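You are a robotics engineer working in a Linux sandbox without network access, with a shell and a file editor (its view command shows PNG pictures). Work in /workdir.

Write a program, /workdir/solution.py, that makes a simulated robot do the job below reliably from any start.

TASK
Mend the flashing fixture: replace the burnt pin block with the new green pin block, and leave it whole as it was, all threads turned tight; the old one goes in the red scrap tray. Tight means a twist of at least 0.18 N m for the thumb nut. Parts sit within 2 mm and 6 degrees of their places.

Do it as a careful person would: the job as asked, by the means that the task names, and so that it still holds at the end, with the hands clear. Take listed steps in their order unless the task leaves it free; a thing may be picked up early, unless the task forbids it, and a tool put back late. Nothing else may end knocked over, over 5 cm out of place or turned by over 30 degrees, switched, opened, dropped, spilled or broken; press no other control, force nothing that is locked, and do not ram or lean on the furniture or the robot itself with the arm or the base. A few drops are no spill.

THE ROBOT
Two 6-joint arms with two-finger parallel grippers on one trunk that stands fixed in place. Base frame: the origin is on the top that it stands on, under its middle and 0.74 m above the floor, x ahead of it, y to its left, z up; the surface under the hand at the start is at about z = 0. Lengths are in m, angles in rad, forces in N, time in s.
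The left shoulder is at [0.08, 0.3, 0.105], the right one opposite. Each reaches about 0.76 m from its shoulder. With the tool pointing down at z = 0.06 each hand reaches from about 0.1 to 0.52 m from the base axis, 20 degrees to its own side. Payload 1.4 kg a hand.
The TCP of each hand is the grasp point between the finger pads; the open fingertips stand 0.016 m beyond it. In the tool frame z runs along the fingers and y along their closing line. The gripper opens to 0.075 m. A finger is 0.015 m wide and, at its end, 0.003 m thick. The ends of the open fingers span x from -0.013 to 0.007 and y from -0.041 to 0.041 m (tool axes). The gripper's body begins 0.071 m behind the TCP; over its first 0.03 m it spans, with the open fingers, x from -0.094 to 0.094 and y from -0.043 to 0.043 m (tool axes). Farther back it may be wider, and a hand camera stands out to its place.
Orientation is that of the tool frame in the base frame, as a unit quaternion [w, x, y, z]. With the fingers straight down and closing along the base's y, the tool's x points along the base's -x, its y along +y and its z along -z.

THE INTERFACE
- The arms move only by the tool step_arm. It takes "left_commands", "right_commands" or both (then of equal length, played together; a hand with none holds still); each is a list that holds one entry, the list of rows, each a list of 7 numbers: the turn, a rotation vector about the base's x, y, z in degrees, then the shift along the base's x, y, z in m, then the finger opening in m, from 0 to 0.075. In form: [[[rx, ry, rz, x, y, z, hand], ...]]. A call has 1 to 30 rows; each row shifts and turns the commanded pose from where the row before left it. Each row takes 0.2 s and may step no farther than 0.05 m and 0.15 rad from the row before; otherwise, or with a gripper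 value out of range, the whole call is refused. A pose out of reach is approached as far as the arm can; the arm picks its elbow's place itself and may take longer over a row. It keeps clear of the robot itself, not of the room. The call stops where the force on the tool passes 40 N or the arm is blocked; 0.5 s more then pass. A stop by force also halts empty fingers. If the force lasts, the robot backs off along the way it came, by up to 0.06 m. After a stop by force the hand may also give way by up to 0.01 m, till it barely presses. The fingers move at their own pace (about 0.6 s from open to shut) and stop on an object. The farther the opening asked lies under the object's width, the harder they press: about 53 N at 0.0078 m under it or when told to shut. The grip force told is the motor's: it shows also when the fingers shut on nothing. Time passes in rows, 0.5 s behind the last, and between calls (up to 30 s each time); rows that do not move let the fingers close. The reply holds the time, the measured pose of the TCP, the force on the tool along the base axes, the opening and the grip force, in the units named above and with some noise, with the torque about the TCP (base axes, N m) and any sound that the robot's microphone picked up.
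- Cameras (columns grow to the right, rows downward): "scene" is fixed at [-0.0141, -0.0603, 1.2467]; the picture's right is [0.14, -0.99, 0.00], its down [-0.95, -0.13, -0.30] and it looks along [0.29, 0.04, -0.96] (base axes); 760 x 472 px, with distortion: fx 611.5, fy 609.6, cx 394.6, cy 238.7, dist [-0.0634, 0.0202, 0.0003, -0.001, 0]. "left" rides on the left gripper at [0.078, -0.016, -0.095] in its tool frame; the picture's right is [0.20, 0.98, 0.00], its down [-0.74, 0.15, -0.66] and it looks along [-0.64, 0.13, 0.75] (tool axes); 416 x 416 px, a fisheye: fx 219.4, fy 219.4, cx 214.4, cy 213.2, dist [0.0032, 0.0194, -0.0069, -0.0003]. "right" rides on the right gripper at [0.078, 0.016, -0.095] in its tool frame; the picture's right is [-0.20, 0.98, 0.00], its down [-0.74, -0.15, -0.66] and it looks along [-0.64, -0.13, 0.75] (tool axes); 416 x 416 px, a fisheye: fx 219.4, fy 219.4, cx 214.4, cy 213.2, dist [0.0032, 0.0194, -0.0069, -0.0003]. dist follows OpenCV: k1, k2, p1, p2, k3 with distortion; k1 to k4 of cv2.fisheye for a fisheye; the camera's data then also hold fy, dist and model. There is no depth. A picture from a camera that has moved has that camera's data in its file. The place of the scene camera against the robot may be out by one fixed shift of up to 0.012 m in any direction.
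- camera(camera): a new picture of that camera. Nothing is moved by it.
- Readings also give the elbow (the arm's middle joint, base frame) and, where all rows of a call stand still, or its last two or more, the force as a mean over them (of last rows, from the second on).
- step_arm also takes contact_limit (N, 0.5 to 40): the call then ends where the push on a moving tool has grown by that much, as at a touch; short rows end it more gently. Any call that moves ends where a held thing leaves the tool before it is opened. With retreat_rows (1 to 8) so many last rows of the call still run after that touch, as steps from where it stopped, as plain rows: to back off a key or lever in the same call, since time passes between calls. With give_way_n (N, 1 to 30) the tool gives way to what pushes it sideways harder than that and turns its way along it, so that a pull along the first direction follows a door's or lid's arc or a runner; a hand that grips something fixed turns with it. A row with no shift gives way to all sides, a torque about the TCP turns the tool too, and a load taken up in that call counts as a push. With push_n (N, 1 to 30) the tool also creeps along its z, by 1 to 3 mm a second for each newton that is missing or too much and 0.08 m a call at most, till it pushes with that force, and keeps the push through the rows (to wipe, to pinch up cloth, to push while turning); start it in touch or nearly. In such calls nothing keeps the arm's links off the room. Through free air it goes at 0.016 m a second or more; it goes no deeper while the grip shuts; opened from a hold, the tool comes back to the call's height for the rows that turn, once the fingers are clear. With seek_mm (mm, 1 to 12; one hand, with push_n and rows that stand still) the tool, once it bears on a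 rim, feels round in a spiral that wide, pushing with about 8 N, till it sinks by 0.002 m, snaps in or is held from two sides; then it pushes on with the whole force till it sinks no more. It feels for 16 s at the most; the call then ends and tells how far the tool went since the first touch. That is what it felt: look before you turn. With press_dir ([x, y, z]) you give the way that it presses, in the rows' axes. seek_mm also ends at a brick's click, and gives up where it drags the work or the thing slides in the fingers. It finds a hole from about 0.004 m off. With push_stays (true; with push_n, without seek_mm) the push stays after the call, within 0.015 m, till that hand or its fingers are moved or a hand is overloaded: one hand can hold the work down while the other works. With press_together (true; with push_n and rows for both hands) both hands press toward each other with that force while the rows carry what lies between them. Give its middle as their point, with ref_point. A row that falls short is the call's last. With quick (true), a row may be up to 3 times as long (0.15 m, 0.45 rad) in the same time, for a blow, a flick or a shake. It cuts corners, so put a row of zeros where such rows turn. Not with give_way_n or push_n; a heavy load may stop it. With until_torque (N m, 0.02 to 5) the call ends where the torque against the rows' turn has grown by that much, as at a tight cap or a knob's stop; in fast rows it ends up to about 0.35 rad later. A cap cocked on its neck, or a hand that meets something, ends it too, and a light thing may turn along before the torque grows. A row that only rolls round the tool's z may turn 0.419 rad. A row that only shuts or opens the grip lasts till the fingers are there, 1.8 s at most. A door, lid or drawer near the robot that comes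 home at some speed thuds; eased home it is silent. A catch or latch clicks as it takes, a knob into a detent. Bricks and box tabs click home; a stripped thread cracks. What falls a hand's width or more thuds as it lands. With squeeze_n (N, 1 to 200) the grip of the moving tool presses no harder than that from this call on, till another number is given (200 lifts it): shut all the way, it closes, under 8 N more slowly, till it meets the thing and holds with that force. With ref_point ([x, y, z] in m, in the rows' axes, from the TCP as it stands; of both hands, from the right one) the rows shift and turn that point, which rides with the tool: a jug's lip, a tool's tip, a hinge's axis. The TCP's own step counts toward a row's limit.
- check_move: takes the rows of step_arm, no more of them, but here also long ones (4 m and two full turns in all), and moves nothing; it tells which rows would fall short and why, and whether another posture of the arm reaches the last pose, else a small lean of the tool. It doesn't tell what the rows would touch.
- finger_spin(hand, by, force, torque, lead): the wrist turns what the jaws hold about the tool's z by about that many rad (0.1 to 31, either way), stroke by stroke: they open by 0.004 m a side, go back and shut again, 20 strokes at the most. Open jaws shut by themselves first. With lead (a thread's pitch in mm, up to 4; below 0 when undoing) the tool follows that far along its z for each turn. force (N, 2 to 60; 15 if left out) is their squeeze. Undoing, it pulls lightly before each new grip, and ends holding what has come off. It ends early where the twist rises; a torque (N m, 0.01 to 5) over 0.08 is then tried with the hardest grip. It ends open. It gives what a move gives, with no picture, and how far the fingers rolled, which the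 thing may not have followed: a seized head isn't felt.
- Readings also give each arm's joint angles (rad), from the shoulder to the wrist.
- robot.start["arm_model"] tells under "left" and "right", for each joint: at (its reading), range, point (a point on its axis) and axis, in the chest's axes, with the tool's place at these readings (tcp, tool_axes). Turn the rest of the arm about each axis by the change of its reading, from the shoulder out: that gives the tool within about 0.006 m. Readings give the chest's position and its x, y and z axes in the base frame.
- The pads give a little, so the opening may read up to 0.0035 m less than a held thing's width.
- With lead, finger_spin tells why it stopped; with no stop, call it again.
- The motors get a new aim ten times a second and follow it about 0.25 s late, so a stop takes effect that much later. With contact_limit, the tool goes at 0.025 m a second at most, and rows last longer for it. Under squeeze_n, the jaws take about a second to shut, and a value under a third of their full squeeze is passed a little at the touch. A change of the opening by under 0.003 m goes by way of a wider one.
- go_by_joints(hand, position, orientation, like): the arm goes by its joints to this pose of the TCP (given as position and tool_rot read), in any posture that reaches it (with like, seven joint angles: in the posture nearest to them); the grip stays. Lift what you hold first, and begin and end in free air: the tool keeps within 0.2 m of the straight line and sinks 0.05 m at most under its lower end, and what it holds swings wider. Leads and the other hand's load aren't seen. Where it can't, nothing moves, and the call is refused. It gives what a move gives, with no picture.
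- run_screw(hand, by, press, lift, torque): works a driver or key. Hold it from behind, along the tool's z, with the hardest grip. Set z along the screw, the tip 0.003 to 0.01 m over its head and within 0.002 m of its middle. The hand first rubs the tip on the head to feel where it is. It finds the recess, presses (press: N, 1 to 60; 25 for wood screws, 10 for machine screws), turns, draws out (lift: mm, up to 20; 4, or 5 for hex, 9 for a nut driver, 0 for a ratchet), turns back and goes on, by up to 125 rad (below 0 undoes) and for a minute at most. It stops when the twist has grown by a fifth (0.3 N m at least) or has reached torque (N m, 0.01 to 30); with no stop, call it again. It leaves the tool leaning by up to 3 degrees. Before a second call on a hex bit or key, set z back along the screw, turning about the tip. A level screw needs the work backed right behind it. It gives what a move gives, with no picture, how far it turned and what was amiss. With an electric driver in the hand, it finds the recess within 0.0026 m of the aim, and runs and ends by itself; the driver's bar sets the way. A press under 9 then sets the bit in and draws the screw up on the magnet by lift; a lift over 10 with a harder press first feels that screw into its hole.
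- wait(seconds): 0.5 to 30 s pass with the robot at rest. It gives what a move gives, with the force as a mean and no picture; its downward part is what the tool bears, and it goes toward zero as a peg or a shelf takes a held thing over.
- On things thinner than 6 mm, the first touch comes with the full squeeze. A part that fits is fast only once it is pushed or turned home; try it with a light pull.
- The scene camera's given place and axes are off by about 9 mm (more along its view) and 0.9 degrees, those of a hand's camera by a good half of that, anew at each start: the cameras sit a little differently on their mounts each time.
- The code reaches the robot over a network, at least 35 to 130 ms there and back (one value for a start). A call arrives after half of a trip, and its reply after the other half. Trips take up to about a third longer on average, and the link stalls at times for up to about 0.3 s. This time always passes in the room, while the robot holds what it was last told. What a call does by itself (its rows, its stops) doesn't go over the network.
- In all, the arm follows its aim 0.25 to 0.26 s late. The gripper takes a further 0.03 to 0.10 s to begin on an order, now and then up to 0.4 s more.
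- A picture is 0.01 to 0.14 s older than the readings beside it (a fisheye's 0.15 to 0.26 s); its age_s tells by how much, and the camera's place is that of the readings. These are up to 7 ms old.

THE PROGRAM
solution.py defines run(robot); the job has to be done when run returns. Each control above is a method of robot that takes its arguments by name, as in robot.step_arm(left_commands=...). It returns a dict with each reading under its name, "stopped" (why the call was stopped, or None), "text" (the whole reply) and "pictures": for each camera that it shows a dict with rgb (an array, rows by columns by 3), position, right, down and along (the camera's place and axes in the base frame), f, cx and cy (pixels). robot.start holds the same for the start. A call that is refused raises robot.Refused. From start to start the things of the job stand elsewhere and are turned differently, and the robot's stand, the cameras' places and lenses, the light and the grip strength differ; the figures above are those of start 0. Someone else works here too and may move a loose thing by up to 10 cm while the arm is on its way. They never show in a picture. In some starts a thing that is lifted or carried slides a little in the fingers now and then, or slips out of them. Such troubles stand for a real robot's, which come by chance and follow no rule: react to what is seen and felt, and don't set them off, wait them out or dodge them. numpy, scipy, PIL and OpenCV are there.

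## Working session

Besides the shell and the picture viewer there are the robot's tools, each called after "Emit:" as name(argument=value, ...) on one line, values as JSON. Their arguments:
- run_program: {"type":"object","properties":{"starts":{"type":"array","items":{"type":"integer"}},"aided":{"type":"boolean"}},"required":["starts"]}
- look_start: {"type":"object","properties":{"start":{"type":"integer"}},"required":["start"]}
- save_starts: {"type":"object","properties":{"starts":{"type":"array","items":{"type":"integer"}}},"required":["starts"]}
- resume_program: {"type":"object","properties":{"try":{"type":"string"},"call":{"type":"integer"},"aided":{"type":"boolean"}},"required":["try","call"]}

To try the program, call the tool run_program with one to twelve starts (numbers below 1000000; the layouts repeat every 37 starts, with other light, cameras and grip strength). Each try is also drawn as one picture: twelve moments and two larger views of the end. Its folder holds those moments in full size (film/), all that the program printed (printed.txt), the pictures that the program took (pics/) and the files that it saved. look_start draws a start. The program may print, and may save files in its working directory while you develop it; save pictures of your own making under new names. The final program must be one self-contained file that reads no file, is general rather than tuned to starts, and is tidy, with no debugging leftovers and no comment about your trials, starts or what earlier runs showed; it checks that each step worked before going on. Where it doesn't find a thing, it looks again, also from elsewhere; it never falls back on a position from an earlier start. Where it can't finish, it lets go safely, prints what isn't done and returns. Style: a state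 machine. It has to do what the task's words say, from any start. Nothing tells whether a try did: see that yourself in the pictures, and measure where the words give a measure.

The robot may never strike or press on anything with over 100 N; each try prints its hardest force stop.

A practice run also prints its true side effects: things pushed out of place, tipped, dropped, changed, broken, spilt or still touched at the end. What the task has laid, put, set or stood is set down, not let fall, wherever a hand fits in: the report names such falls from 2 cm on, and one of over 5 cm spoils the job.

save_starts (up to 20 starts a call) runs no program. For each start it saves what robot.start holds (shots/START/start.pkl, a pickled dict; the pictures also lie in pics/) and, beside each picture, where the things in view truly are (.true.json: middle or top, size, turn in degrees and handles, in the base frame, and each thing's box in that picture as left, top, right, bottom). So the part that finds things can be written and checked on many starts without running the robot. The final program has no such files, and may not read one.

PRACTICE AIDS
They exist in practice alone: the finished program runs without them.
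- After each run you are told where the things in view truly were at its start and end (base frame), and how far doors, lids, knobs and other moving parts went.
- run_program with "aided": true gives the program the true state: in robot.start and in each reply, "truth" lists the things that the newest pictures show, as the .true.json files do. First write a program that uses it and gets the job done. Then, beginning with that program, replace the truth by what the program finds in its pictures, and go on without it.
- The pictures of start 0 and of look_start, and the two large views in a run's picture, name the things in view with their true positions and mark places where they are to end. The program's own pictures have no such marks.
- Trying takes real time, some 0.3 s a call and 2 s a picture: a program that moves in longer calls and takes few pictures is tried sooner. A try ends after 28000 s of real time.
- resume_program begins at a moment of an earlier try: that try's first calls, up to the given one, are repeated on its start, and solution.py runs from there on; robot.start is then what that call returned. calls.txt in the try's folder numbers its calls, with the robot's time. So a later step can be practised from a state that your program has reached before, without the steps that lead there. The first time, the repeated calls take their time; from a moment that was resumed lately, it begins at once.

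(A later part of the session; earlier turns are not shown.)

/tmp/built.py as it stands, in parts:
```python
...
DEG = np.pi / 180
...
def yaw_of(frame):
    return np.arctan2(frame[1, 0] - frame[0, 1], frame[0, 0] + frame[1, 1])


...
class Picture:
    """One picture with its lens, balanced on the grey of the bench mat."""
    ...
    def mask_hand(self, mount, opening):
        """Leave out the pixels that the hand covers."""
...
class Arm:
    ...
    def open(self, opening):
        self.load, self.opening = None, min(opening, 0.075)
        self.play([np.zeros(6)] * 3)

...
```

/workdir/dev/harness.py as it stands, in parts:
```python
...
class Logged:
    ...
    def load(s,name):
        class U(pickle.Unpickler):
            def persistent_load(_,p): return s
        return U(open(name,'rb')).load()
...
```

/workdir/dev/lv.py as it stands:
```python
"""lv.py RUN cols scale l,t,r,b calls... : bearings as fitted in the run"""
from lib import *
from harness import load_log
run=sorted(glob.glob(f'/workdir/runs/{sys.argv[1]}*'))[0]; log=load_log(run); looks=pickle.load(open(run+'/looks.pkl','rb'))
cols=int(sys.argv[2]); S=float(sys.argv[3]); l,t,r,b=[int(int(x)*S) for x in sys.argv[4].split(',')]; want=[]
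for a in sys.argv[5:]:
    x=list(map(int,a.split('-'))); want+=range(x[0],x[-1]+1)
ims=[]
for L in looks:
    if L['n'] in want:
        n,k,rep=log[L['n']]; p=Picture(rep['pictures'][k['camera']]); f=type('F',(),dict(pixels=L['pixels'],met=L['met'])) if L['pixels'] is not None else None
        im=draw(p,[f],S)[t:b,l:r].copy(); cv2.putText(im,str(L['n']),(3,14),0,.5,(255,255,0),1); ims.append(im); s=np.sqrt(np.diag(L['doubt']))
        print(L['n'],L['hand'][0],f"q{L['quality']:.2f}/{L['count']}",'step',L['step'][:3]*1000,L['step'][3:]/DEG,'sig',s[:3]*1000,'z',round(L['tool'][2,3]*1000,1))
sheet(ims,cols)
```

Emit:
run_program(starts=[25,26,13,14,17,24,1,6,12,19,15,23], aided=true)

```text
start 25: the program ran to its end; ended at 1037 s after 633 calls; force stops 0; side effects: none; picture: runs/019_start25/film.png
truly, at the start (base frame, m): green pin block middle [0.349, 0.192, 0.009], turned -41.0 degrees; nest plate middle [0.3, 0.04, 0.037], turned -90.0 degrees; reference board middle [0.3, 0.04, 0.041], turned -90.0 degrees; red bridge middle [0.3, 0.04, 0.05], turned -90.0 degrees; thumb nut middle [0.3, 0.096, 0.066], turned -90.0 degrees; thumb nut middle [0.3, -0.016, 0.066], turned -90.0 degrees; burnt pin block middle [0.3, 0.04, 0.027], turned -90.0 degrees; red scrap tray top [0.302, -0.142, 0.004], turned -74.0 degrees; white plug middle [0.351, 0.295, 0.005], turned -90.0 degrees; white plug middle [0.351, 0.341, 0.005], turned -90.0 degrees; blue plug middle [0.348, 0.395, 0.005], turned -90.0 degrees; blue plug middle [0.347, 0.441, 0.005], turned -90.0 degrees; docked watch head middle [0.469, 0.47, 0.051], turned -20.0 degrees; white lead middle [0.229, 0.318, 0.002]; red scrap tray middle [0.302, -0.142, 0.014], turned -74.0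 degrees; red plug middle [0.348, 0.495, 0.005], turned -90.0 degrees
truly, at the end (base frame, m): green pin block middle [0.3, 0.04, 0.027], turned -90.0 degrees; nest plate middle [0.3, 0.04, 0.037], turned -90.0 degrees; reference board middle [0.3, 0.04, 0.041], turned -91.0 degrees; red bridge middle [0.3, 0.04, 0.05], turned -90.0 degrees; thumb nut middle [0.3, 0.096, 0.066], turned -46.0 degrees; thumb nut middle [0.3, -0.016, 0.066], turned -34.0 degrees; burnt pin block middle [0.3, -0.142, 0.013], turned 15.0 degrees; red scrap tray top [0.302, -0.142, 0.004], turned -74.0 degrees; white plug middle [0.351, 0.295, 0.005], turned -90.0 degrees; white plug middle [0.351, 0.341, 0.005], turned -90.0 degrees; blue plug middle [0.348, 0.395, 0.005], turned -90.0 degrees; blue plug middle [0.347, 0.441, 0.005], turned -90.0 degrees; docked watch head middle [0.469, 0.47, 0.051], turned -20.0 degrees; white lead middle [0.229, 0.318, 0.002]; red scrap tray middle [0.302, -0.142, 0.014], turned -74.0 degrees; red plug middle [0.348, 0.495, 0.005], turned -90.0 degrees
grasp, nest plate: it slipped out of the fingers
seat, red bridge: it slipped out of the fingers
Done: the green pin block is fitted, both nuts are tight and the burnt block is in the tray.

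start 26: the program ran to its end; ended at 924 s after 536 calls; force stops 0; side effects: none; picture: runs/019_start26/film.png
truly, at the start (base frame, m): green pin block middle [0.389, 0.223, 0.009], turned -6.0 degrees; nest plate middle [0.35, 0.04, 0.037], turned -90.0 degrees; reference board middle [0.35, 0.04, 0.041], turned -90.0 degrees; red bridge middle [0.35, 0.04, 0.05], turned -90.0 degrees; thumb nut middle [0.35, 0.096, 0.066], turned -90.0 degrees; thumb nut middle [0.35, -0.016, 0.066], turned -90.0 degrees; red scrap tray top [0.352, -0.157, 0.004], turned -124.0 degrees; white plug middle [0.401, 0.295, 0.005], turned -90.0 degrees; white plug middle [0.401, 0.341, 0.005], turned -90.0 degrees; blue plug middle [0.398, 0.395, 0.005], turned -90.0 degrees; white lead middle [0.279, 0.318, 0.002]; blue plug middle [0.397, 0.441, 0.005], turned -90.0 degrees; red scrap tray middle [0.352, -0.157, 0.014], turned -124.0 degrees; blue lead middle [0.279, 0.418, 0.002]; docked watch head middle [0.519, 0.47, 0.051], turned -20.0 degrees; red plug middle [0.398, 0.495, 0.005], turned -90.0 degrees
truly, at the end (base frame, m): nest plate middle [0.35, 0.04, 0.037], turned -90.0 degrees; reference board middle [0.351, 0.04, 0.041], turned -91.0 degrees; red bridge middle [0.35, 0.04, 0.05], turned -90.0 degrees; thumb nut middle [0.35, 0.096, 0.066], turned -117.0 degrees; thumb nut middle [0.35, -0.016, 0.066], turned -75.0 degrees; burnt pin block middle [0.36, -0.156, 0.013], turned -125.0 degrees; red scrap tray top [0.352, -0.157, 0.004], turned -124.0 degrees; white plug middle [0.401, 0.295, 0.005], turned -90.0 degrees; white plug middle [0.401, 0.341, 0.005], turned -90.0 degrees; blue plug middle [0.398, 0.395, 0.005], turned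 -90.0 degrees; white lead middle [0.279, 0.318, 0.002]; blue plug middle [0.397, 0.441, 0.005], turned -90.0 degrees; red scrap tray middle [0.352, -0.157, 0.014], turned -124.0 degrees; blue lead middle [0.279, 0.418, 0.002]; docked watch head middle [0.519, 0.47, 0.051], turned -20.0 degrees; red plug middle [0.398, 0.495, 0.005], turned -90.0 degrees
Done: the green pin block is fitted, both nuts are tight and the burnt block is in the tray.

start 13: the program ran to its end; ended at 972 s after 594 calls; force stops 0; side effects: none; picture: runs/019_start13/film.png
truly, at the start (base frame, m): green pin block middle [0.249, 0.211, 0.009], turned -135.0 degrees; nest plate middle [0.35, 0.04, 0.037], turned -90.0 degrees; reference board middle [0.35, 0.04, 0.041], turned -90.0 degrees; red bridge middle [0.35, 0.04, 0.05], turned -90.0 degrees; thumb nut middle [0.35, 0.096, 0.066], turned -90.0 degrees; thumb nut middle [0.35, -0.016, 0.066], turned -90.0 degrees; red scrap tray top [0.298, -0.176, 0.004], turned -59.0 degrees; white plug middle [0.401, 0.295, 0.005], turned -90.0 degrees; white plug middle [0.401, 0.341, 0.005], turned -90.0 degrees; blue plug middle [0.398, 0.395, 0.005], turned -90.0 degrees; white lead middle [0.279, 0.318, 0.002]; blue plug middle [0.397, 0.441, 0.005], turned -90.0 degrees; red scrap tray middle [0.298, -0.176, 0.014], turned -59.0 degrees; blue lead middle [0.279, 0.418, 0.002]; docked watch head middle [0.519, 0.47, 0.051], turned -20.0 degrees; red plug middle [0.398, 0.495, 0.005], turned -90.0 degrees
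truly, at the end (base frame, m): nest plate middle [0.35, 0.04, 0.037], turned -90.0 degrees; reference board middle [0.351, 0.04, 0.041], turned -90.0 degrees; red bridge middle [0.35, 0.04, 0.05], turned -90.0 degrees; thumb nut middle [0.35, 0.096, 0.066], turned 51.0 degrees; thumb nut middle [0.35, -0.016, 0.066], turned -67.0 degrees; burnt pin block middle [0.303, -0.176, 0.013], turned 30.0 degrees; red scrap tray top [0.298, -0.176, 0.004], turned -59.0 degrees; white plug middle [0.401, 0.295, 0.005], turned -90.0 degrees; white plug middle [0.401, 0.341, 0.005], turned -90.0 degrees; blue plug middle [0.398, 0.395, 0.005], turned -90.0 degrees; white lead middle [0.279, 0.318, 0.002]; blue plug middle [0.397, 0.441, 0.005], turned -90.0 degrees; red scrap tray middle [0.298, -0.176, 0.014], turned -59.0 degrees; docked watch head middle [0.519, 0.47, 0.051], turned -20.0 degrees; blue lead middle [0.279, 0.418, 0.002]; red lead middle [0.279, 0.518, 0.002]
seat, reference board: it stays 0.0043 m from its place
Done: the green pin block is fitted, both nuts are tight and the burnt block is in the tray.

start 14: the program ran to its end; ended at 934 s after 554 calls; force stops 0; side effects: none; picture: runs/019_start14/film.png
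truly, at the start (base frame, m): green pin block middle [0.367, -0.055, 0.009], turned 164.0 degrees; nest plate middle [0.3, 0.04, 0.037], turned -90.0 degrees; reference board middle [0.3, 0.04, 0.041], turned -90.0 degrees; red bridge middle [0.3, 0.04, 0.05], turned -90.0 degrees; thumb nut middle [0.3, 0.096, 0.066], turned -90.0 degrees; thumb nut middle [0.3, -0.016, 0.066], turned -90.0 degrees; red scrap tray top [0.258, -0.158, 0.004], turned -100.0 degrees; white plug middle [0.351, 0.295, 0.005], turned -90.0 degrees; white plug middle [0.351, 0.341, 0.005], turned -90.0 degrees; blue plug middle [0.348, 0.395, 0.005], turned -90.0 degrees; blue plug middle [0.347, 0.441, 0.005], turned -90.0 degrees; docked watch head middle [0.469, 0.47, 0.051], turned -20.0 degrees; white lead middle [0.229, 0.318, 0.002]; red scrap tray middle [0.258, -0.158, 0.014], turned -100.0 degrees; red plug middle [0.348, 0.495, 0.005], turned -90.0 degrees; blue lead middle [0.229, 0.418, 0.002]
truly, at the end (base frame, m): green pin block middle [0.3, 0.04, 0.027], turned -90.0 degrees; nest plate middle [0.3, 0.04, 0.037], turned -90.0 degrees; reference board middle [0.3, 0.04, 0.041], turned -90.0 degrees; red bridge middle [0.3, 0.04, 0.05], turned -90.0 degrees; thumb nut middle [0.3, 0.096, 0.066], turned -83.0 degrees; thumb nut middle [0.3, -0.016, 0.066], turned -176.0 degrees; burnt pin block middle [0.26, -0.158, 0.013], turned -11.0 degrees; red scrap tray top [0.258, -0.158, 0.004], turned -100.0 degrees; white plug middle [0.351, 0.295, 0.005], turned -90.0 degrees; white plug middle [0.351, 0.341, 0.005], turned -90.0 degrees; blue plug middle [0.348, 0.395, 0.005], turned -90.0 degrees; blue plug middle [0.347, 0.441, 0.005], turned -90.0 degrees; white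 lead middle [0.229, 0.318, 0.002]; docked watch head middle [0.469, 0.47, 0.051], turned -20.0 degrees; red scrap tray middle [0.258, -0.158, 0.014], turned -100.0 degrees; blue lead middle [0.229, 0.418, 0.002]
Done: the green pin block is fitted, both nuts are tight and the burnt block is in the tray.

start 17: the program ran to its end; ended at 693 s after 342 calls; force stops 0; side effects: none; picture: runs/019_start17/film.png
truly, at the start (base frame, m): green pin block middle [0.173, 0.227, 0.009], turned 19.0 degrees; nest plate middle [0.3, 0.04, 0.037], turned -90.0 degrees; reference board middle [0.3, 0.04, 0.041], turned -90.0 degrees; red bridge middle [0.3, 0.04, 0.05], turned -90.0 degrees; thumb nut middle [0.3, 0.096, 0.066], turned -90.0 degrees; thumb nut middle [0.3, -0.016, 0.066], turned -90.0 degrees; burnt pin block middle [0.3, 0.04, 0.027], turned -90.0 degrees; red scrap tray top [0.321, -0.166, 0.004], turned -120.0 degrees; white plug middle [0.351, 0.295, 0.005], turned -90.0 degrees; white plug middle [0.351, 0.341, 0.005], turned -90.0 degrees; blue plug middle [0.348, 0.395, 0.005], turned -90.0 degrees; blue plug middle [0.347, 0.441, 0.005], turned -90.0 degrees; red scrap tray middle [0.321, -0.166, 0.014], turned -120.0 degrees; docked watch head middle [0.469, 0.47, 0.051], turned -20.0 degrees; white lead middle [0.229, 0.318, 0.002]; red plug middle [0.348, 0.495, 0.005], turned -90.0 degrees
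truly, at the end (base frame, m): green pin block middle [0.3, 0.04, 0.027], turned -90.0 degrees; nest plate middle [0.3, 0.04, 0.037], turned -90.0 degrees; reference board middle [0.199, -0.15, 0.004], turned -90.0 degrees; red bridge middle [0.296, 0.181, 0.01], turned 1.0 degrees; thumb nut middle [0.185, 0.149, 0.007], turned -74.0 degrees; thumb nut middle [0.185, -0.065, 0.007], turned 90.0 degrees; burnt pin block middle [0.323, -0.165, 0.013], turned -121.0 degrees; red scrap tray top [0.321, -0.166, 0.004], turned -120.0 degrees; blue plug middle [0.348, 0.395, 0.005], turned -90.0 degrees; blue plug middle [0.347, 0.441, 0.005], turned -90.0 degrees; white plug middle [0.351, 0.341, 0.005], turned -90.0 degrees; red plug middle [0.348, 0.495, 0.005], turned -90.0 degrees; blue lead middle [0.229, 0.418, 0.002]; white plug middle [0.351, 0.295, 0.005], turned -90.0 degrees; red plug middle [0.347, 0.541, 0.005], turned -90.0 degrees; white lead middle [0.229, 0.318, 0.002]

start 24: the program ran to its end; ended at 1030 s after 568 calls; force stops 0; side effects: none; picture: runs/019_start24/film.png
truly, at the start (base frame, m): green pin block middle [0.26, -0.153, 0.009], turned 73.0 degrees; nest plate middle [0.35, -0.06, 0.037], turned -90.0 degrees; reference board middle [0.35, -0.06, 0.041], turned -90.0 degrees; red bridge middle [0.35, -0.06, 0.05], turned -90.0 degrees; thumb nut middle [0.35, -0.004, 0.066], turned -90.0 degrees; thumb nut middle [0.35, -0.116, 0.066], turned -90.0 degrees; burnt pin block middle [0.35, -0.06, 0.027], turned -90.0 degrees; red scrap tray top [0.375, -0.287, 0.004], turned -81.0 degrees; blue plug middle [0.398, 0.295, 0.005], turned -90.0 degrees; blue plug middle [0.397, 0.341, 0.005], turned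 -90.0 degrees; red scrap tray middle [0.375, -0.287, 0.014], turned -81.0 degrees; white plug middle [0.401, 0.241, 0.005], turned -90.0 degrees; red plug middle [0.398, 0.395, 0.005], turned -90.0 degrees; white plug middle [0.401, 0.195, 0.005], turned -90.0 degrees; docked watch head middle [0.519, 0.37, 0.051], turned -20.0 degrees; blue lead middle [0.279, 0.318, 0.002]
truly, at the end (base frame, m): green pin block middle [0.35, -0.06, 0.027], turned -90.0 degrees; nest plate middle [0.35, -0.06, 0.037], turned -90.0 degrees; reference board middle [0.351, -0.059, 0.041], turned -88.0 degrees; red bridge middle [0.35, -0.06, 0.05], turned -90.0 degrees; thumb nut middle [0.35, -0.004, 0.066], turned -25.0 degrees; thumb nut middle [0.35, -0.116, 0.066], turned -176.0 degrees; burnt pin block middle [0.379, -0.288, 0.013], turned 98.0 degrees; red scrap tray top [0.375, -0.287, 0.004], turned -81.0 degrees; blue plug middle [0.398, 0.295, 0.005], turned -90.0 degrees; red scrap tray middle [0.375, -0.287, 0.014], turned -81.0 degrees; white plug middle [0.401, 0.241, 0.005], turned -90.0 degrees; white plug middle [0.401, 0.195, 0.005], turned -90.0 degrees; white lead middle [0.279, 0.218, 0.002]; docked watch head middle [0.519, 0.37, 0.051], turned -20.0 degrees; fixture leaflet middle [0.65, -0.124, 0.133], turned -85.0 degrees; wiring chart middle [0.687, 0.468, 0.144], turned -90.0 degrees
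park, red bridge: it slipped out of the fingers
Done: the green pin block is fitted, both nuts are tight and the burnt block is in the tray.

start 1: the program ran to its end; ended at 727 s after 457 calls; force stops 0; side effects: none; picture: runs/019_start1/film.png
truly, at the start (base frame, m): green pin block middle [0.343, 0.194, 0.009], turned -99.0 degrees; nest plate middle [0.3, 0.04, 0.037], turned -90.0 degrees; reference board middle [0.3, 0.04, 0.041], turned -90.0 degrees; red bridge middle [0.3, 0.04, 0.05], turned -90.0 degrees; thumb nut middle [0.3, 0.096, 0.066], turned -90.0 degrees; thumb nut middle [0.3, -0.016, 0.066], turned -90.0 degrees; red scrap tray top [0.32, -0.156, 0.004], turned -59.0 degrees; white plug middle [0.351, 0.295, 0.005], turned -90.0 degrees; white plug middle [0.351, 0.341, 0.005], turned -90.0 degrees; blue plug middle [0.348, 0.395, 0.005], turned -90.0 degrees; blue plug middle [0.347, 0.441, 0.005], turned -90.0 degrees; red scrap tray middle [0.32, -0.156, 0.014], turned -59.0 degrees; docked watch head middle [0.469, 0.47, 0.051], turned -20.0 degrees; white lead middle [0.229, 0.318, 0.002]; red plug middle [0.348, 0.495, 0.005], turned -90.0 degrees; blue lead middle [0.229, 0.418, 0.002]
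truly, at the end (base frame, m): nest plate middle [0.3, 0.04, 0.037], turned -90.0 degrees; reference board middle [0.301, 0.04, 0.041], turned -90.0 degrees; red bridge middle [0.3, 0.04, 0.05], turned -90.0 degrees; thumb nut middle [0.301, 0.096, 0.066], turned -52.0 degrees; thumb nut middle [0.265, -0.087, 0.007], turned -106.0 degrees; burnt pin block middle [0.322, -0.154, 0.013], turned 31.0 degrees; red scrap tray top [0.32, -0.156, 0.004], turned -59.0 degrees; red scrap tray middle [0.32, -0.156, 0.014], turned -59.0 degrees; white plug middle [0.351, 0.295, 0.005], turned -90.0 degrees; fixture leaflet middle [0.541, -0.092, 0.133], turned -98.0 degrees; white lead middle [0.229, 0.318, 0.002]; white plug middle [0.351, 0.341, 0.005], turned -90.0 degrees; blue plug middle [0.348, 0.395, 0.005], turned -90.0 degrees; blue lead middle [0.229, 0.418, 0.002]; blue plug middle [0.347, 0.441, 0.005], turned -90.0 degrees; docked watch head middle [0.469, 0.47, 0.051], turned -20.0 degrees
park, left thumb nut: it slipped out of the fingers
grasp, red bridge: it does not come away
seat, green pin block: it stays 0.0051 m from its place
verify, left thumb nut: it does not sit in its place
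choose, left thumb nut: no hand can take the left thumb nut to where it has to go

start 6: the program ran to its end; ended at 979 s after 532 calls; force stops 0; side effects: none; picture: runs/019_start6/film.png
truly, at the start (base frame, m): green pin block middle [0.185, 0.172, 0.009], turned 36.0 degrees; nest plate middle [0.35, 0.04, 0.037], turned -90.0 degrees; reference board middle [0.35, 0.04, 0.041], turned -90.0 degrees; red bridge middle [0.35, 0.04, 0.05], turned -90.0 degrees; thumb nut middle [0.35, 0.096, 0.066], turned -90.0 degrees; thumb nut middle [0.35, -0.016, 0.066], turned -90.0 degrees; red scrap tray top [0.284, -0.136, 0.004], turned -117.0 degrees; white plug middle [0.401, 0.295, 0.005], turned -90.0 degrees; white plug middle [0.401, 0.341, 0.005], turned -90.0 degrees; blue plug middle [0.398, 0.395, 0.005], turned -90.0 degrees; white lead middle [0.279, 0.318, 0.002]; blue plug middle [0.397, 0.441, 0.005], turned -90.0 degrees; blue lead middle [0.279, 0.418, 0.002]; docked watch head middle [0.519, 0.47, 0.051], turned -20.0 degrees; red scrap tray middle [0.284, -0.136, 0.014], turned -117.0 degrees; red plug middle [0.398, 0.495, 0.005], turned -90.0 degrees
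truly, at the end (base frame, m): green pin block middle [0.35, 0.04, 0.027], turned -90.0 degrees; nest plate middle [0.35, 0.04, 0.037], turned -90.0 degrees; reference board middle [0.351, 0.04, 0.041], turned -91.0 degrees; red bridge middle [0.35, 0.04, 0.05], turned -90.0 degrees; thumb nut middle [0.35, 0.096, 0.066], turned 23.0 degrees; thumb nut middle [0.35, -0.016, 0.066], turned 91.0 degrees; burnt pin block middle [0.285, -0.134, 0.013], turned -117.0 degrees; red scrap tray top [0.284, -0.136, 0.004], turned -117.0 degrees; white plug middle [0.401, 0.295, 0.005], turned -90.0 degrees; white plug middle [0.401, 0.341, 0.005], turned -90.0 degrees; white lead middle [0.279, 0.318, 0.002]; blue plug middle [0.398, 0.395, 0.005], turned -90.0 degrees; red scrap tray middle [0.284, -0.136, 0.014], turned -117.0 degrees; red lead middle [0.279, 0.518, 0.002]; docked watch head middle [0.519, 0.562, 0.051], turned -20.0 degrees; fixture leaflet middle [0.615, -0.07, 0.133], turned -93.0 degrees
Done: the green pin block is fitted, both nuts are tight and the burnt block is in the tray.

start 12: the program ran to its end; ended at 1013 s after 558 calls; force stops 0; side effects: none; picture: runs/019_start12/film.png
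truly, at the start (base frame, m): green pin block middle [0.448, 0.176, 0.009], turned -19.0 degrees; nest plate middle [0.35, -0.01, 0.037], turned -90.0 degrees; reference board middle [0.35, -0.01, 0.041], turned -90.0 degrees; red bridge middle [0.35, -0.01, 0.05], turned -90.0 degrees; thumb nut middle [0.35, 0.046, 0.066], turned -90.0 degrees; thumb nut middle [0.35, -0.066, 0.066], turned -90.0 degrees; red scrap tray top [0.335, -0.196, 0.004], turned -83.0 degrees; white plug middle [0.401, 0.291, 0.005], turned -90.0 degrees; white plug middle [0.401, 0.245, 0.005], turned -90.0 degrees; blue plug middle [0.398, 0.345, 0.005], turned -90.0 degrees; blue plug middle [0.397, 0.391, 0.005], turned -90.0 degrees; red scrap tray middle [0.335, -0.196, 0.014], turned -83.0 degrees; white lead middle [0.279, 0.268, 0.002]; docked watch head middle [0.519, 0.42, 0.051], turned -20.0 degrees; blue lead middle [0.279, 0.368, 0.002]; red plug middle [0.398, 0.445, 0.005], turned -90.0 degrees
truly, at the end (base frame, m): nest plate middle [0.35, -0.01, 0.037], turned -90.0 degrees; reference board middle [0.35, -0.01, 0.041], turned -88.0 degrees; red bridge middle [0.35, -0.01, 0.05], turned -90.0 degrees; thumb nut middle [0.35, 0.046, 0.066], turned -130.0 degrees; thumb nut middle [0.35, -0.066, 0.066], turned 79.0 degrees; burnt pin block middle [0.339, -0.193, 0.013], turned -82.0 degrees; red scrap tray top [0.335, -0.196, 0.004], turned -83.0 degrees; white plug middle [0.401, 0.291, 0.005], turned -90.0 degrees; blue plug middle [0.398, 0.345, 0.005], turned -90.0 degrees; white plug middle [0.401, 0.245, 0.005], turned -90.0 degrees; blue plug middle [0.397, 0.391, 0.005], turned -90.0 degrees; red scrap tray middle [0.335, -0.196, 0.014], turned -83.0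 degrees; red plug middle [0.398, 0.445, 0.005], turned -90.0 degrees; white lead middle [0.279, 0.268, 0.002]; blue lead middle [0.279, 0.368, 0.002]; red plug middle [0.397, 0.491, 0.005], turned -90.0 degrees
seat, reference board: it stays 0.0071 m from its place
Done: the green pin block is fitted, both nuts are tight and the burnt block is in the tray.

start 19: the program ran to its end; ended at 970 s after 572 calls; force stops 0; side effects: none; picture: runs/019_start19/film.png
truly, at the start (base frame, m): green pin block middle [0.154, 0.09, 0.009], turned -65.0 degrees; nest plate middle [0.3, 0.04, 0.037], turned -90.0 degrees; reference board middle [0.3, 0.04, 0.041], turned -90.0 degrees; red bridge middle [0.3, 0.04, 0.05], turned -90.0 degrees; thumb nut middle [0.3, 0.096, 0.066], turned -90.0 degrees; thumb nut middle [0.3, -0.016, 0.066], turned -90.0 degrees; burnt pin block middle [0.3, 0.04, 0.027], turned -90.0 degrees; red scrap tray top [0.312, -0.167, 0.004], turned -90.0 degrees; white plug middle [0.351, 0.295, 0.005], turned -90.0 degrees; white plug middle [0.351, 0.341, 0.005], turned -90.0 degrees; blue plug middle [0.348, 0.395, 0.005], turned -90.0 degrees; red scrap tray middle [0.312, -0.167, 0.014], turned -90.0 degrees; blue plug middle [0.347, 0.441, 0.005], turned -90.0 degrees; docked watch head middle [0.469, 0.47, 0.051], turned -20.0 degrees; white lead middle [0.229, 0.318, 0.002]; red plug middle [0.348, 0.495, 0.005], turned -90.0 degrees
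truly, at the end (base frame, m): green pin block middle [0.3, 0.04, 0.027], turned -90.0 degrees; nest plate middle [0.3, 0.04, 0.037], turned -90.0 degrees; reference board middle [0.3, 0.04, 0.041], turned -90.0 degrees; red bridge middle [0.3, 0.04, 0.05], turned -90.0 degrees; thumb nut middle [0.3, 0.096, 0.066], turned -72.0 degrees; thumb nut middle [0.3, -0.016, 0.066], turned -115.0 degrees; burnt pin block middle [0.313, -0.169, 0.013], turned 0.0 degrees; red scrap tray top [0.312, -0.167, 0.004], turned -90.0 degrees; white plug middle [0.351, 0.295, 0.005], turned -90.0 degrees; white plug middle [0.351, 0.341, 0.005], turned -90.0 degrees; blue plug middle [0.348, 0.395, 0.005], turned -90.0 degrees; blue plug middle [0.347, 0.441, 0.005], turned -90.0 degrees; red scrap tray middle [0.312, -0.167, 0.014], turned -90.0 degrees; white lead middle [0.229, 0.318, 0.002]; blue lead middle [0.229, 0.418, 0.002]; fixture leaflet middle [0.557, -0.051, 0.133], turned -75.0 degrees
Done: the green pin block is fitted, both nuts are tight and the burnt block is in the tray.

start 15: the program ran to its end; ended at 1043 s after 610 calls; force stops 0; side effects: none; picture: runs/019_start15/film.png
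truly, at the start (base frame, m): green pin block middle [0.334, 0.152, 0.009], turned -129.0 degrees; nest plate middle [0.35, -0.01, 0.037], turned -90.0 degrees; reference board middle [0.35, -0.01, 0.041], turned -90.0 degrees; red bridge middle [0.35, -0.01, 0.05], turned -90.0 degrees; thumb nut middle [0.35, 0.046, 0.066], turned -90.0 degrees; thumb nut middle [0.35, -0.066, 0.066], turned -90.0 degrees; red scrap tray top [0.374, -0.182, 0.004], turned -89.0 degrees; white plug middle [0.401, 0.291, 0.005], turned -90.0 degrees; white plug middle [0.401, 0.245, 0.005], turned -90.0 degrees; blue plug middle [0.398, 0.345, 0.005], turned -90.0 degrees; blue plug middle [0.397, 0.391, 0.005], turned -90.0 degrees; red scrap tray middle [0.374, -0.182, 0.014], turned -89.0 degrees; white lead middle [0.279, 0.268, 0.002]; blue lead middle [0.279, 0.368, 0.002]; docked watch head middle [0.519, 0.42, 0.051], turned -20.0 degrees; red plug middle [0.398, 0.445, 0.005], turned -90.0 degrees
truly, at the end (base frame, m): green pin block middle [0.35, -0.01, 0.027], turned -90.0 degrees; nest plate middle [0.35, -0.011, 0.037], turned -90.0 degrees; reference board middle [0.35, -0.011, 0.041], turned -89.0 degrees; red bridge middle [0.35, -0.01, 0.05], turned -90.0 degrees; thumb nut middle [0.35, 0.046, 0.066], turned 92.0 degrees; thumb nut middle [0.35, -0.066, 0.066], turned -39.0 degrees; burnt pin block middle [0.378, -0.182, 0.013], turned -88.0 degrees; red scrap tray top [0.374, -0.182, 0.004], turned -89.0 degrees; white plug middle [0.401, 0.291, 0.005], turned -90.0 degrees; white plug middle [0.401, 0.245, 0.005], turned -90.0 degrees; blue plug middle [0.397, 0.391, 0.005], turned -90.0 degrees; white lead middle [0.279, 0.268, 0.002]; red scrap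 tray middle [0.374, -0.182, 0.014], turned -89.0 degrees; blue lead middle [0.279, 0.368, 0.002]; red plug middle [0.398, 0.445, 0.005], turned -90.0 degrees; docked watch head middle [0.519, 0.42, 0.051], turned -20.0 degrees
seat, nest plate: it stays 0.0375 m from its place
Done: the green pin block is fitted, both nuts are tight and the burnt block is in the tray.

start 23: the program ran to its end; ended at 983 s after 569 calls; force stops 0; side effects: none; picture: runs/019_start23/film.png
truly, at the start (base frame, m): green pin block middle [0.385, 0.045, 0.009], turned 153.0 degrees; nest plate middle [0.3, 0.04, 0.037], turned -90.0 degrees; reference board middle [0.3, 0.04, 0.041], turned -90.0 degrees; red bridge middle [0.3, 0.04, 0.05], turned -90.0 degrees; thumb nut middle [0.3, 0.096, 0.066], turned -90.0 degrees; thumb nut middle [0.3, -0.016, 0.066], turned -90.0 degrees; burnt pin block middle [0.3, 0.04, 0.027], turned -90.0 degrees; red scrap tray top [0.287, -0.167, 0.004], turned -121.0 degrees; white plug middle [0.351, 0.295, 0.005], turned -90.0 degrees; white plug middle [0.351, 0.341, 0.005], turned -90.0 degrees; blue plug middle [0.348, 0.395, 0.005], turned -90.0 degrees; blue plug middle [0.347, 0.441, 0.005], turned -90.0 degrees; docked watch head middle [0.469, 0.47, 0.051], turned -20.0 degrees; red scrap tray middle [0.287, -0.167, 0.014], turned -121.0 degrees; white lead middle [0.229, 0.318, 0.002]; red plug middle [0.348, 0.495, 0.005], turned -90.0 degrees
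truly, at the end (base frame, m): green pin block middle [0.3, 0.04, 0.027], turned -90.0 degrees; nest plate middle [0.3, 0.04, 0.037], turned -90.0 degrees; reference board middle [0.3, 0.04, 0.041], turned -88.0 degrees; red bridge middle [0.3, 0.04, 0.05], turned -90.0 degrees; thumb nut middle [0.3, 0.096, 0.066], turned 50.0 degrees; thumb nut middle [0.3, -0.016, 0.066], turned 52.0 degrees; burnt pin block middle [0.29, -0.167, 0.013], turned -121.0 degrees; red scrap tray top [0.287, -0.167, 0.004], turned -121.0 degrees; white plug middle [0.351, 0.295, 0.005], turned -90.0 degrees; white plug middle [0.351, 0.341, 0.005], turned -90.0 degrees; red scrap tray middle [0.287, -0.167, 0.014], turned -121.0 degrees; white lead middle [0.229, 0.318, 0.002]; blue lead middle [0.229, 0.418, 0.002]; fixture leaflet middle [0.559, -0.055, 0.133], turned -80.0 degrees; red lead middle [0.229, 0.518, 0.002]; wiring chart middle [0.637, 0.568, 0.144], turned -90.0 degrees
the nest plate does not show clearly in the fingers
the nest plate does not show clearly in the fingers
Done: the green pin block is fitted, both nuts are tight and the burnt block is in the tray.
```

```bash
cd /workdir/runs; for s in 17 1; do echo == $s; tail -n 42 019_start$s/trace.txt | cut -c1-190; done
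```

```text
== 17
[128] check l red bridge 288s/2s [296.0, 181.0, 10.0] y1.0 t0
    [139] lower True z-expected -0.7 xy [ 0.36 -0.33]
[129] pick l reference board 303s/24s [300.0, 40.0, 41.0] y-90.0 t0
[140] grasp l reference board 307s/8s [301.0, 37.0, 50.0] y-90.0 t0
    [148] lower True z-expected -3.7 xy [-0.15 -1.23]
[143] park l reference board 320s/24s [239.0, -89.0, 4.0] y-91.0 t0
[151] check l reference board 320s/2s [239.0, -89.0, 4.0] y-91.0 t0
[152] pick l nest plate 333s/22s [300.0, 39.0, 37.0] y-90.0 t0
[164] grasp l nest plate 338s/10s [301.0, 39.0, 73.0] y-90.0 t0
    [172] lower True z-expected -1.3 xy [-0.54 -0.21]
[167] park l nest plate 351s/22s [197.0, 42.0, 3.0] y-91.0 t0
[175] check l nest plate 351s/2s [197.0, 42.0, 3.0] y-91.0 t0
[177] pick r burnt pin block 374s/22s [300.0, 40.0, 27.0] y-90.0 t0
[190] grasp r burnt pin block 378s/8s [302.0, 42.0, 37.0] y-90.0 t0
    [200] lower True z-expected -5.9 xy [-0.15  1.18]
[193] discard r burnt pin block 395s/31s [323.0, -165.0, 13.0] y-121.0 t0
[203] check r burnt pin block 395s/2s [323.0, -165.0, 13.0] y-121.0 t0
[205] pick l green pin block 403s/7s [173.0, 227.0, 9.0] y19.0 t0
[207] pick l green pin block 411s/15s [173.0, 227.0, 9.0] y19.0 t0
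[216] grasp l green pin block 415s/8s [176.0, 227.0, 19.0] y19.0 t0
    [238] lower True z-expected -1.4 xy [ 0.41 -0.47]
[219] seat l green pin block 439s/49s [300.0, 40.0, 27.0] y-90.0 t0
    [245] seat off [-0.04 -0.18] 0.2 q0.93 [-0.08  0.51] 0.1 q0.92 True
[241] verify l green pin block 445s/9s [300.0, 40.0, 27.0] y-90.0 t0
    [258] lower True z-expected 0.1 xy [0.49 0.34]
[245] pick l nest plate 462s/29s [197.0, 42.0, 3.0] y-91.0 t0
[259] grasp l nest plate 466s/8s [196.0, 42.0, 12.0] y-91.0 t0
    [279] lower True z-expected 21.1 xy [-0.77  0.71]
    [283] lower True z-expected -1.8 xy [-0.44 -0.05]
[262] seat l nest plate 498s/63s [300.0, 40.0, 37.0] y-90.0 t0
    [290] seat off [0.11 0.32] -0.5 q0.99 [0.5  0.63] -0.8 q0.95 True
[286] verify l nest plate 504s/11s [300.0, 40.0, 37.0] y-90.0 t0
[290] pick l reference board 509s/9s [208.0, -136.0, 4.0] y-89.0 t0
[292] find r reference board 541s/59s [199.0, -150.0, 4.0] y-90.0 t0
[302] pick l reference board 553s/10s [199.0, -150.0, 4.0] y-90.0 t0
[304] pick l reference board 561s/13s [199.0, -150.0, 4.0] y-90.0 t0
[306] find r reference board 594s/56s [199.0, -150.0, 4.0] y-90.0 t0
[316] pick l reference board 606s/9s [199.0, -150.0, 4.0] y-90.0 t0
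[318] find r reference board 637s/55s [199.0, -150.0, 4.0] y-90.0 t0
[328] pick l reference board 649s/8s [199.0, -150.0, 4.0] y-90.0 t0
[330] find r reference board 680s/55s [199.0, -150.0, 4.0] y-90.0 t0
[340] pick l reference board 692s/9s [199.0, -150.0, 4.0] y-90.0 t0
== 1
seat, green pin block: it stays 0.0051 m from its place
[232] seat l green pin block 474s/89s [297.0, 39.0, 31.0] y-90.0 t3
[260] recover l green pin block 476s/4s [297.0, 40.0, 52.0] y-90.0 t3
    [282] lower True z-expected -2.5 xy [-0.53  0.77]
    [285] lower True z-expected -2.9 xy [ 0.37 -0.29]
[261] seat l green pin block 504s/63s [300.0, 40.0, 27.0] y-90.0 t0
    [292] seat off [0.46 0.29] -0.2 q0.83 [-0.03 -0.19] 0.3 q0.97 True
[288] verify l green pin block 511s/12s [300.0, 40.0, 27.0] y-90.0 t0
    [306] lower True z-expected -1.4 xy [ 0.18 -0.05]
[292] pick l nest plate 526s/24s [195.0, 37.0, 3.0] y-91.0 t0
[307] grasp l nest plate 530s/9s [197.0, 34.0, 12.0] y-91.0 t0
    [322] lower True z-expected -2.0 xy [-0.66  0.22]
[310] seat l nest plate 550s/40s [300.0, 40.0, 37.0] y-90.0 t0
    [329] seat off [ 0.38 -0.55] -0.0 q1.00 [ 2.08 -0.2 ] 0.0 q0.64 False
    [331] seat off [ 2.08 -0.2 ] 0.0 q0.64 [ 0.32 -0.46] -0.0 q1.00 False
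    [333] seat off [ 0.32 -0.46] -0.0 q1.00 [ 0.12 -0.14] 0.1 q0.63 True
[325] verify l nest plate 564s/26s [300.0, 40.0, 37.0] y-90.0 t0
    [349] lower True z-expected -1.8 xy [-1.09 -0.36]
[334] pick r reference board 588s/29s [210.0, -90.0, 4.0] y-90.0 t0
[351] grasp r reference board 593s/10s [209.0, -89.0, 16.0] y-90.0 t0
    [372] lower True z-expected -3.1 xy [-1.1   0.22]
[354] seat r reference board 614s/43s [301.0, 40.0, 41.0] y-90.0 t0
    [379] seat off [0.44 0.41] -0.4 q0.96 [0.7  0.36] -0.1 q0.96 True
[375] verify r reference board 620s/11s [301.0, 40.0, 41.0] y-90.0 t0
[380] pick l red bridge 639s/21s [393.0, 40.0, 10.0] y-90.0 t0
[392] grasp l red bridge 643s/8s [395.0, 37.0, 17.0] y-90.0 t1
    [416] lower True z-expected -2.1 xy [-1.12  0.25]
[395] seat l red bridge 667s/52s [300.0, 40.0, 50.0] y-90.0 t0
    [423] seat off [-0.64  0.44] 0.2 q0.99 [-0.26  0.7 ] 0.2 q0.96 True
[419] verify l red bridge 673s/12s [300.0, 40.0, 50.0] y-90.0 t0
[423] pick l left thumb nut 688s/24s [164.0, 160.0, 7.0] y-174.0 t180 [265.0, -87.0, 7.0] y-106.0 t0
[431] grasp l left thumb nut 692s/8s [166.0, 157.0, 16.0] y-174.0 t180 [265.0, -87.0, 7.0] y-106.0 t0
    [443] lower False z-expected -8.5 xy [-0.33 -0.38]
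[434] seat l left thumb nut 708s/33s [301.0, 96.0, 66.0] y-52.0 t180 [265.0, -87.0, 7.0] y-106.0 t0
    [450] seat off [-0.52  0.62] -0.0 q0.38 [0.75 0.12] -0.0 q0.43 False
    [452] seat off [0.75 0.12] -0.0 q0.43 [0.67 0.06] -0.0 q0.49 False
    [454] seat off [0.67 0.06] -0.0 q0.49 [ 0.52 -0.12] -0.0 q0.44 False
verify, left thumb nut: it does not sit in its place
[446] verify l left thumb nut 723s/24s [301.0, 96.0, 66.0] y-52.0 t180 [265.0, -87.0, 7.0] y-106.0 t0
[454] recover l left thumb nut 727s/4s [301.0, 96.0, 66.0] y-52.0 t180 [265.0, -87.0, 7.0] y-106.0 t0
[456] check l left thumb nut 727s/2s [301.0, 96.0, 66.0] y-52.0 t180 [265.0, -87.0, 7.0] y-106.0 t0
choose, left thumb nut: no hand can take the left thumb nut to where it has to go
```

```bash
cd /workdir/runs; for d in 019_*; do echo == $d; grep -h -A1 "seat off" $d/trace.txt | grep -v '^--' | sed 's/^ *//' | paste - - | sed -E 's/\[[0-9]+\] seat off//; s/\[[0-9]+\] verify//; s/ [0-9]+s\/[0-9]+s//' | cut -c1-150 | grep -v "thumb nut" ; done
```

```text
== 019_start1
 [0.46 0.29] -0.2 q0.83 [-0.03 -0.19] 0.3 q0.97 True	 l green pin block [300.0, 40.0, 27.0] y-90.0 t0
 [ 0.38 -0.55] -0.0 q1.00 [ 2.08 -0.2 ] 0.0 q0.64 False	[331] seat off [ 2.08 -0.2 ] 0.0 q0.64 [ 0.32 -0.46] -0.0 q1.00 False
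 [ 0.32 -0.46] -0.0 q1.00 [ 0.12 -0.14] 0.1 q0.63 True	 l nest plate [300.0, 40.0, 37.0] y-90.0 t0
 [0.44 0.41] -0.4 q0.96 [0.7  0.36] -0.1 q0.96 True	 r reference board [301.0, 40.0, 41.0] y-90.0 t0
 [-0.64  0.44] 0.2 q0.99 [-0.26  0.7 ] 0.2 q0.96 True	 l red bridge [300.0, 40.0, 50.0] y-90.0 t0
 [-0.52  0.62] -0.0 q0.38 [0.75 0.12] -0.0 q0.43 False	[452] seat off [0.75 0.12] -0.0 q0.43 [0.67 0.06] -0.0 q0.49 False
== 019_start12
 [0.36 0.22] 0.2 q0.90 [ 0.13 -0.55] -0.0 q0.89 True	 l green pin block [350.0, -10.0, 27.0] y-90.0 t0
 [-0.06  0.12] -0.3 q1.00 [1.44 0.45] -0.1 q0.68 True	 l nest plate [350.0, -10.0, 37.0] y-90.0 t0
 [-0.3  -0.33] 2.5 q0.96 [-0.2  -0.13] 2.5 q0.94 True	 r reference board [350.0, -10.0, 41.0] y-88.0 t0
 [-0.57 -0.24] -0.1 q0.90 [-0.03 -0.28] 0.1 q0.89 True	 l red bridge [350.0, -10.0, 50.0] y-90.0 t0
== 019_start13
 [ 0.4  -0.08] -0.1 q0.82 [ 0.02 -0.68] 0.1 q0.99 True	 l green pin block [350.0, 40.0, 27.0] y-90.0 t0
 [ 0.22 -0.03] -0.3 q1.00 [0.01 0.33] -0.2 q0.71 True	 l nest plate [350.0, 40.0, 37.0] y-90.0 t0
 [ 0.23 -0.13] 0.3 q0.99 [ 0.45 -0.03] 0.3 q0.94 True	 l reference board [351.0, 40.0, 41.0] y-90.0 t0
 [-0.69  0.04] -0.1 q1.00 [-0.46 -0.15] -0.1 q0.95 True	 l red bridge [350.0, 40.0, 50.0] y-90.0 t0
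== 019_start14
 [0.27 0.39] 0.2 q0.90 [ 0.76 -0.47] -0.1 q0.96 True	 r green pin block [300.0, 40.0, 27.0] y-90.0 t0
 [0.06 0.44] 0.2 q1.00 [-0.01  0.6 ] -0.1 q0.63 True	 l nest plate [300.0, 40.0, 37.0] y-90.0 t0
 [ 0.14 -0.26] 1.0 q0.99 [0.16 0.3 ] 0.1 q0.94 True	 l reference board [300.0, 40.0, 41.0] y-90.0 t0
 [ 0.37 -0.36] -0.5 q0.99 [-0.03  0.51] -0.1 q0.90 True	 l red bridge [300.0, 40.0, 50.0] y-90.0 t0
== 019_start15
 [0.18 0.23] 0.0 q0.89 [-0.29 -0.33] 0.2 q0.96 True	 l green pin block [350.0, -10.0, 27.0] y-90.0 t0
 [ 0.24 -0.2 ] 0.2 q0.99 [2.2  0.03] 0.3 q0.70 False	[348] seat off [2.2  0.03] 0.3 q0.70 [ 0.27 -0.42] 0.1 q1.00 False
 [ 0.27 -0.42] 0.1 q1.00 [-0.12 -0.1 ] 0.3 q0.72 True	 l nest plate [350.0, -10.0, 37.0] y-90.0 t0
 [ 1.13 -1.1 ] -1.6 q0.88 [ 1.53 -0.78] 0.2 q0.83 True	 l reference board [351.0, -12.0, 41.0] y-90.0 t3
 [-0.33  0.65] -0.2 q0.96 [-0.09  0.54] 0.1 q0.90 True	 l red bridge [350.0, -10.0, 50.0] y-90.0 t2
== 019_start17
 [-0.04 -0.18] 0.2 q0.93 [-0.08  0.51] 0.1 q0.92 True	 l green pin block [300.0, 40.0, 27.0] y-90.0 t0
 [0.11 0.32] -0.5 q0.99 [0.5  0.63] -0.8 q0.95 True	 l nest plate [300.0, 40.0, 37.0] y-90.0 t0
== 019_start19
 [ 0.18 -0.73] 0.0 q0.83 [0.14 0.11] -0.0 q0.92 True	 l green pin block [300.0, 40.0, 27.0] y-90.0 t0
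 [-0.33  0.43] 0.0 q1.00 [-0.64  0.62] 0.0 q0.86 True	 l nest plate [300.0, 41.0, 37.0] y-90.0 t0
 [ 0.59 -0.65] -0.9 q0.94 [ 0.56 -0.16] -0.4 q0.96 True	 l reference board [300.0, 40.0, 41.0] y-90.0 t0
 [ 0.92 -0.23] 0.3 q0.99 [ 0.36 -0.15] 0.4 q0.93 True	 l red bridge [300.0, 40.0, 50.0] y-90.0 t0
== 019_start23
 [0.08 0.94] -0.1 q0.78 [ 0.32 -0.12] -0.2 q0.92 True	 r green pin block [300.0, 40.0, 27.0] y-90.0 t0
 [0.17 0.31] -0.1 q1.00 [ 1.18 -0.48] -0.3 q0.84 True	 l nest plate [300.0, 40.0, 37.0] y-90.0 t0
 [ 0.05 -0.04] 1.4 q0.94 [ 0.55 -0.05] 2.8 q0.96 True	 l reference board [300.0, 40.0, 41.0] y-88.0 t0
 [-0.26  0.12] -0.1 q1.00 [-0.35  0.04] 0.2 q0.92 True	 l red bridge [300.0, 40.0, 50.0] y-90.0 t0
== 019_start24
 [ 0.16 -0.62] -0.2 q0.90 [-0.05  0.3 ] -0.1 q0.89 True	 r green pin block [350.0, -60.0, 27.0] y-90.0 t0
 [ 0.33 -0.82] 0.0 q1.00 [1.7 0. ] -0.2 q0.67 True	 r nest plate [350.0, -60.0, 37.0] y-90.0 t0
 [0.23 0.43] 2.0 q1.00 [0.52 0.5 ] 1.9 q0.98 True	 r reference board [351.0, -59.0, 41.0] y-88.0 t0
 [-0.48 -1.06] -0.2 q1.00 [ 0.04 -0.5 ] -0.2 q0.97 True	 r red bridge [350.0, -60.0, 50.0] y-90.0 t0
== 019_start25
 [0.11 0.47] -0.0 q0.99 [-0.2  -0.17] 0.4 q0.99 True	 l green pin block [300.0, 40.0, 27.0] y-90.0 t0
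 [0.39 0.4 ] -0.0 q1.00 [0.22 0.1 ] 0.1 q0.81 True	 l nest plate [300.0, 40.0, 37.0] y-90.0 t0
 [0.35 1.04] -1.4 q0.97 [0.94 0.69] -0.4 q0.93 True	 r reference board [301.0, 41.0, 41.0] y-91.0 t3
 [-0.16 -0.15] 0.3 q0.96 [-0.23  0.1 ] 0.3 q0.96 True	 l red bridge [300.0, 40.0, 50.0] y-90.0 t0
== 019_start26
 [ 0.15 -0.22] 0.2 q0.99 [0.34 0.63] -0.0 q0.90 True	 l green pin block [350.0, 40.0, 27.0] y-90.0 t0
 [0.38 0.4 ] -0.2 q1.00 [ 0.32 -0.12] -0.0 q0.67 True	 l nest plate [350.0, 40.0, 37.0] y-90.0 t0
 [ 0.7  -0.94] -0.7 q0.89 [ 1.3  -0.57] 1.2 q0.95 True	 l reference board [351.0, 39.0, 41.0] y-90.0 t3
 [-0.58  0.02] -0.1 q0.99 [-0.26  0.16] 0.1 q0.94 True	 l red bridge [350.0, 40.0, 50.0] y-90.0 t0
== 019_start6
 [ 0.08 -0.49] -0.1 q0.79 [0.46 0.21] -0.1 q0.90 True	 l green pin block [350.0, 40.0, 27.0] y-90.0 t0
 [ 0.28 -0.04] -0.0 q1.00 [ 0.5  -0.68] 0.1 q0.78 True	 l nest plate [350.0, 40.0, 37.0] y-90.0 t0
 [0.37 0.09] -0.5 q0.96 [0.68 0.38] -0.5 q0.96 True	 l reference board [351.0, 40.0, 41.0] y-91.0 t0
 [-0.64  0.15] -0.1 q1.00 [-0.65  0.02] -0.1 q1.00 True	 l red bridge [350.0, 40.0, 50.0] y-90.0 t0
```

```bash
cd /workdir/dev; cat pv.py; cat > sv.py <<'E'
"""load a dumped state"""
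from lib import *
import lib,builtins
def state(run,n):
    f=sorted(glob.glob(f'/workdir/runs/{run}/st/{n:04d}_*.pkl'))[0]
    class R:
        class Refused(Exception): pass
    class U(pickle.Unpickler):
        def persistent_load(_,p): return R()
    return U(open(f,'rb')).load()[0]
def picture(log,looks,n):
    L=[l for l in looks if l['n']==n][-1]; _,k,rep=log[n]
    p=Picture(rep['pictures'][k['camera']]); p.mask_hand(L['mount'],L['opening']); p.camera=L['camera']; return p
E
python3 - <<'E'
from sv import *
for n in (290,292,302,304,306,316,318):
    j=state('019_start17',n); f=j.bench.board.frame; print(n,f[:3,3]*1000,yaw_of(f)/DEG,j.bench.base.frame[:3,3]*1000)
print([(L['n'],L['hand'][0],round(L['quality'],2)) for L in pickle.load(open('/workdir/runs/019_start17/looks.pkl','rb')) if 290<L['n']<320])
E
python3 lv.py 019_start17 4 0.9 0,0,416,416 292-318 >/dev/null
```

```text
"""pv.py run off cols scale l,t,r,b calls..."""
import pickle,sys,glob,numpy as np,cv2
from PIL import Image
run=sorted(glob.glob(f'/workdir/runs/{sys.argv[1]}*'))[0]; sys.path.insert(0,'/workdir/dev'); log=__import__('harness').load_log(run); off=int(sys.argv[2]); cols=int(sys.argv[3]); S=float(sys.argv[4]); l,t,r,b=map(int,sys.argv[5].split(','))
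ims=[]; want=[]
for a in sys.argv[6:]:
    if '-' in a: x,y=map(int,a.split('-')); want+=[i for i in range(x,min(y+1,len(log)+off)) if log[i-off][0]=='camera']
    else: want.append(int(a))
for i in want:
    n,k,rep=log[i-off]; im=np.asarray(rep['pictures'][k['camera']]['rgb'])[t:b,l:r]; im=cv2.resize(im,None,fx=S,fy=S,interpolation=cv2.INTER_CUBIC); cv2.putText(im,str(i),(3,14),0,.5,(255,255,0),1); ims.append(im)
h=max(i.shape[0] for i in ims); w=max(i.shape[1] for i in ims); W=np.zeros((h*((len(ims)+cols-1)//cols),w*cols,3),np.uint8)
for k,i in enumerate(ims): W[h*(k//cols):h*(k//cols)+i.shape[0],w*(k%cols):w*(k%cols)+i.shape[1]]=i
Image.fromarray(W).save('/workdir/v/a.png')
290 [228.41 -81.24   0.  ] -2.021744438139875 [289.44  47.64   0.  ]
292 [228.41 -81.24   0.  ] -2.021744438139875 [289.44  47.64   0.  ]
302 [332.92 368.11   0.  ] -25.98216791832222 [289.44  47.64   0.  ]
304 [308.82 426.55   0.  ] 8.934008415304406 [289.44  47.64   0.  ]
306 [308.82 426.55   0.  ] 8.934008415304406 [289.44  47.64   0.  ]
316 [307.31 426.19   0.  ] 8.847232441044634 [289.44  47.64   0.  ]
318 [307.31 426.19   0.  ] 8.847232441044634 [289.44  47.64   0.  ]
[(292, 'l', np.float64(0.94)), (294, 'l', np.float64(0.83)), (296, 'l', np.float64(0.82)), (298, 'l', np.float64(0.97)), (301, 'r', np.float64(0.67)), (304, 'l', 0.0), (304, 'l', np.float64(0.66)), (306, 'l', 0.0), (308, 'l', np.float64(0.85)), (310, 'l', np.float64(0.8)), (312, 'l', np.float64(0.97)), (315, 'r', np.float64(0.69)), (318, 'l', 0.0)]
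```

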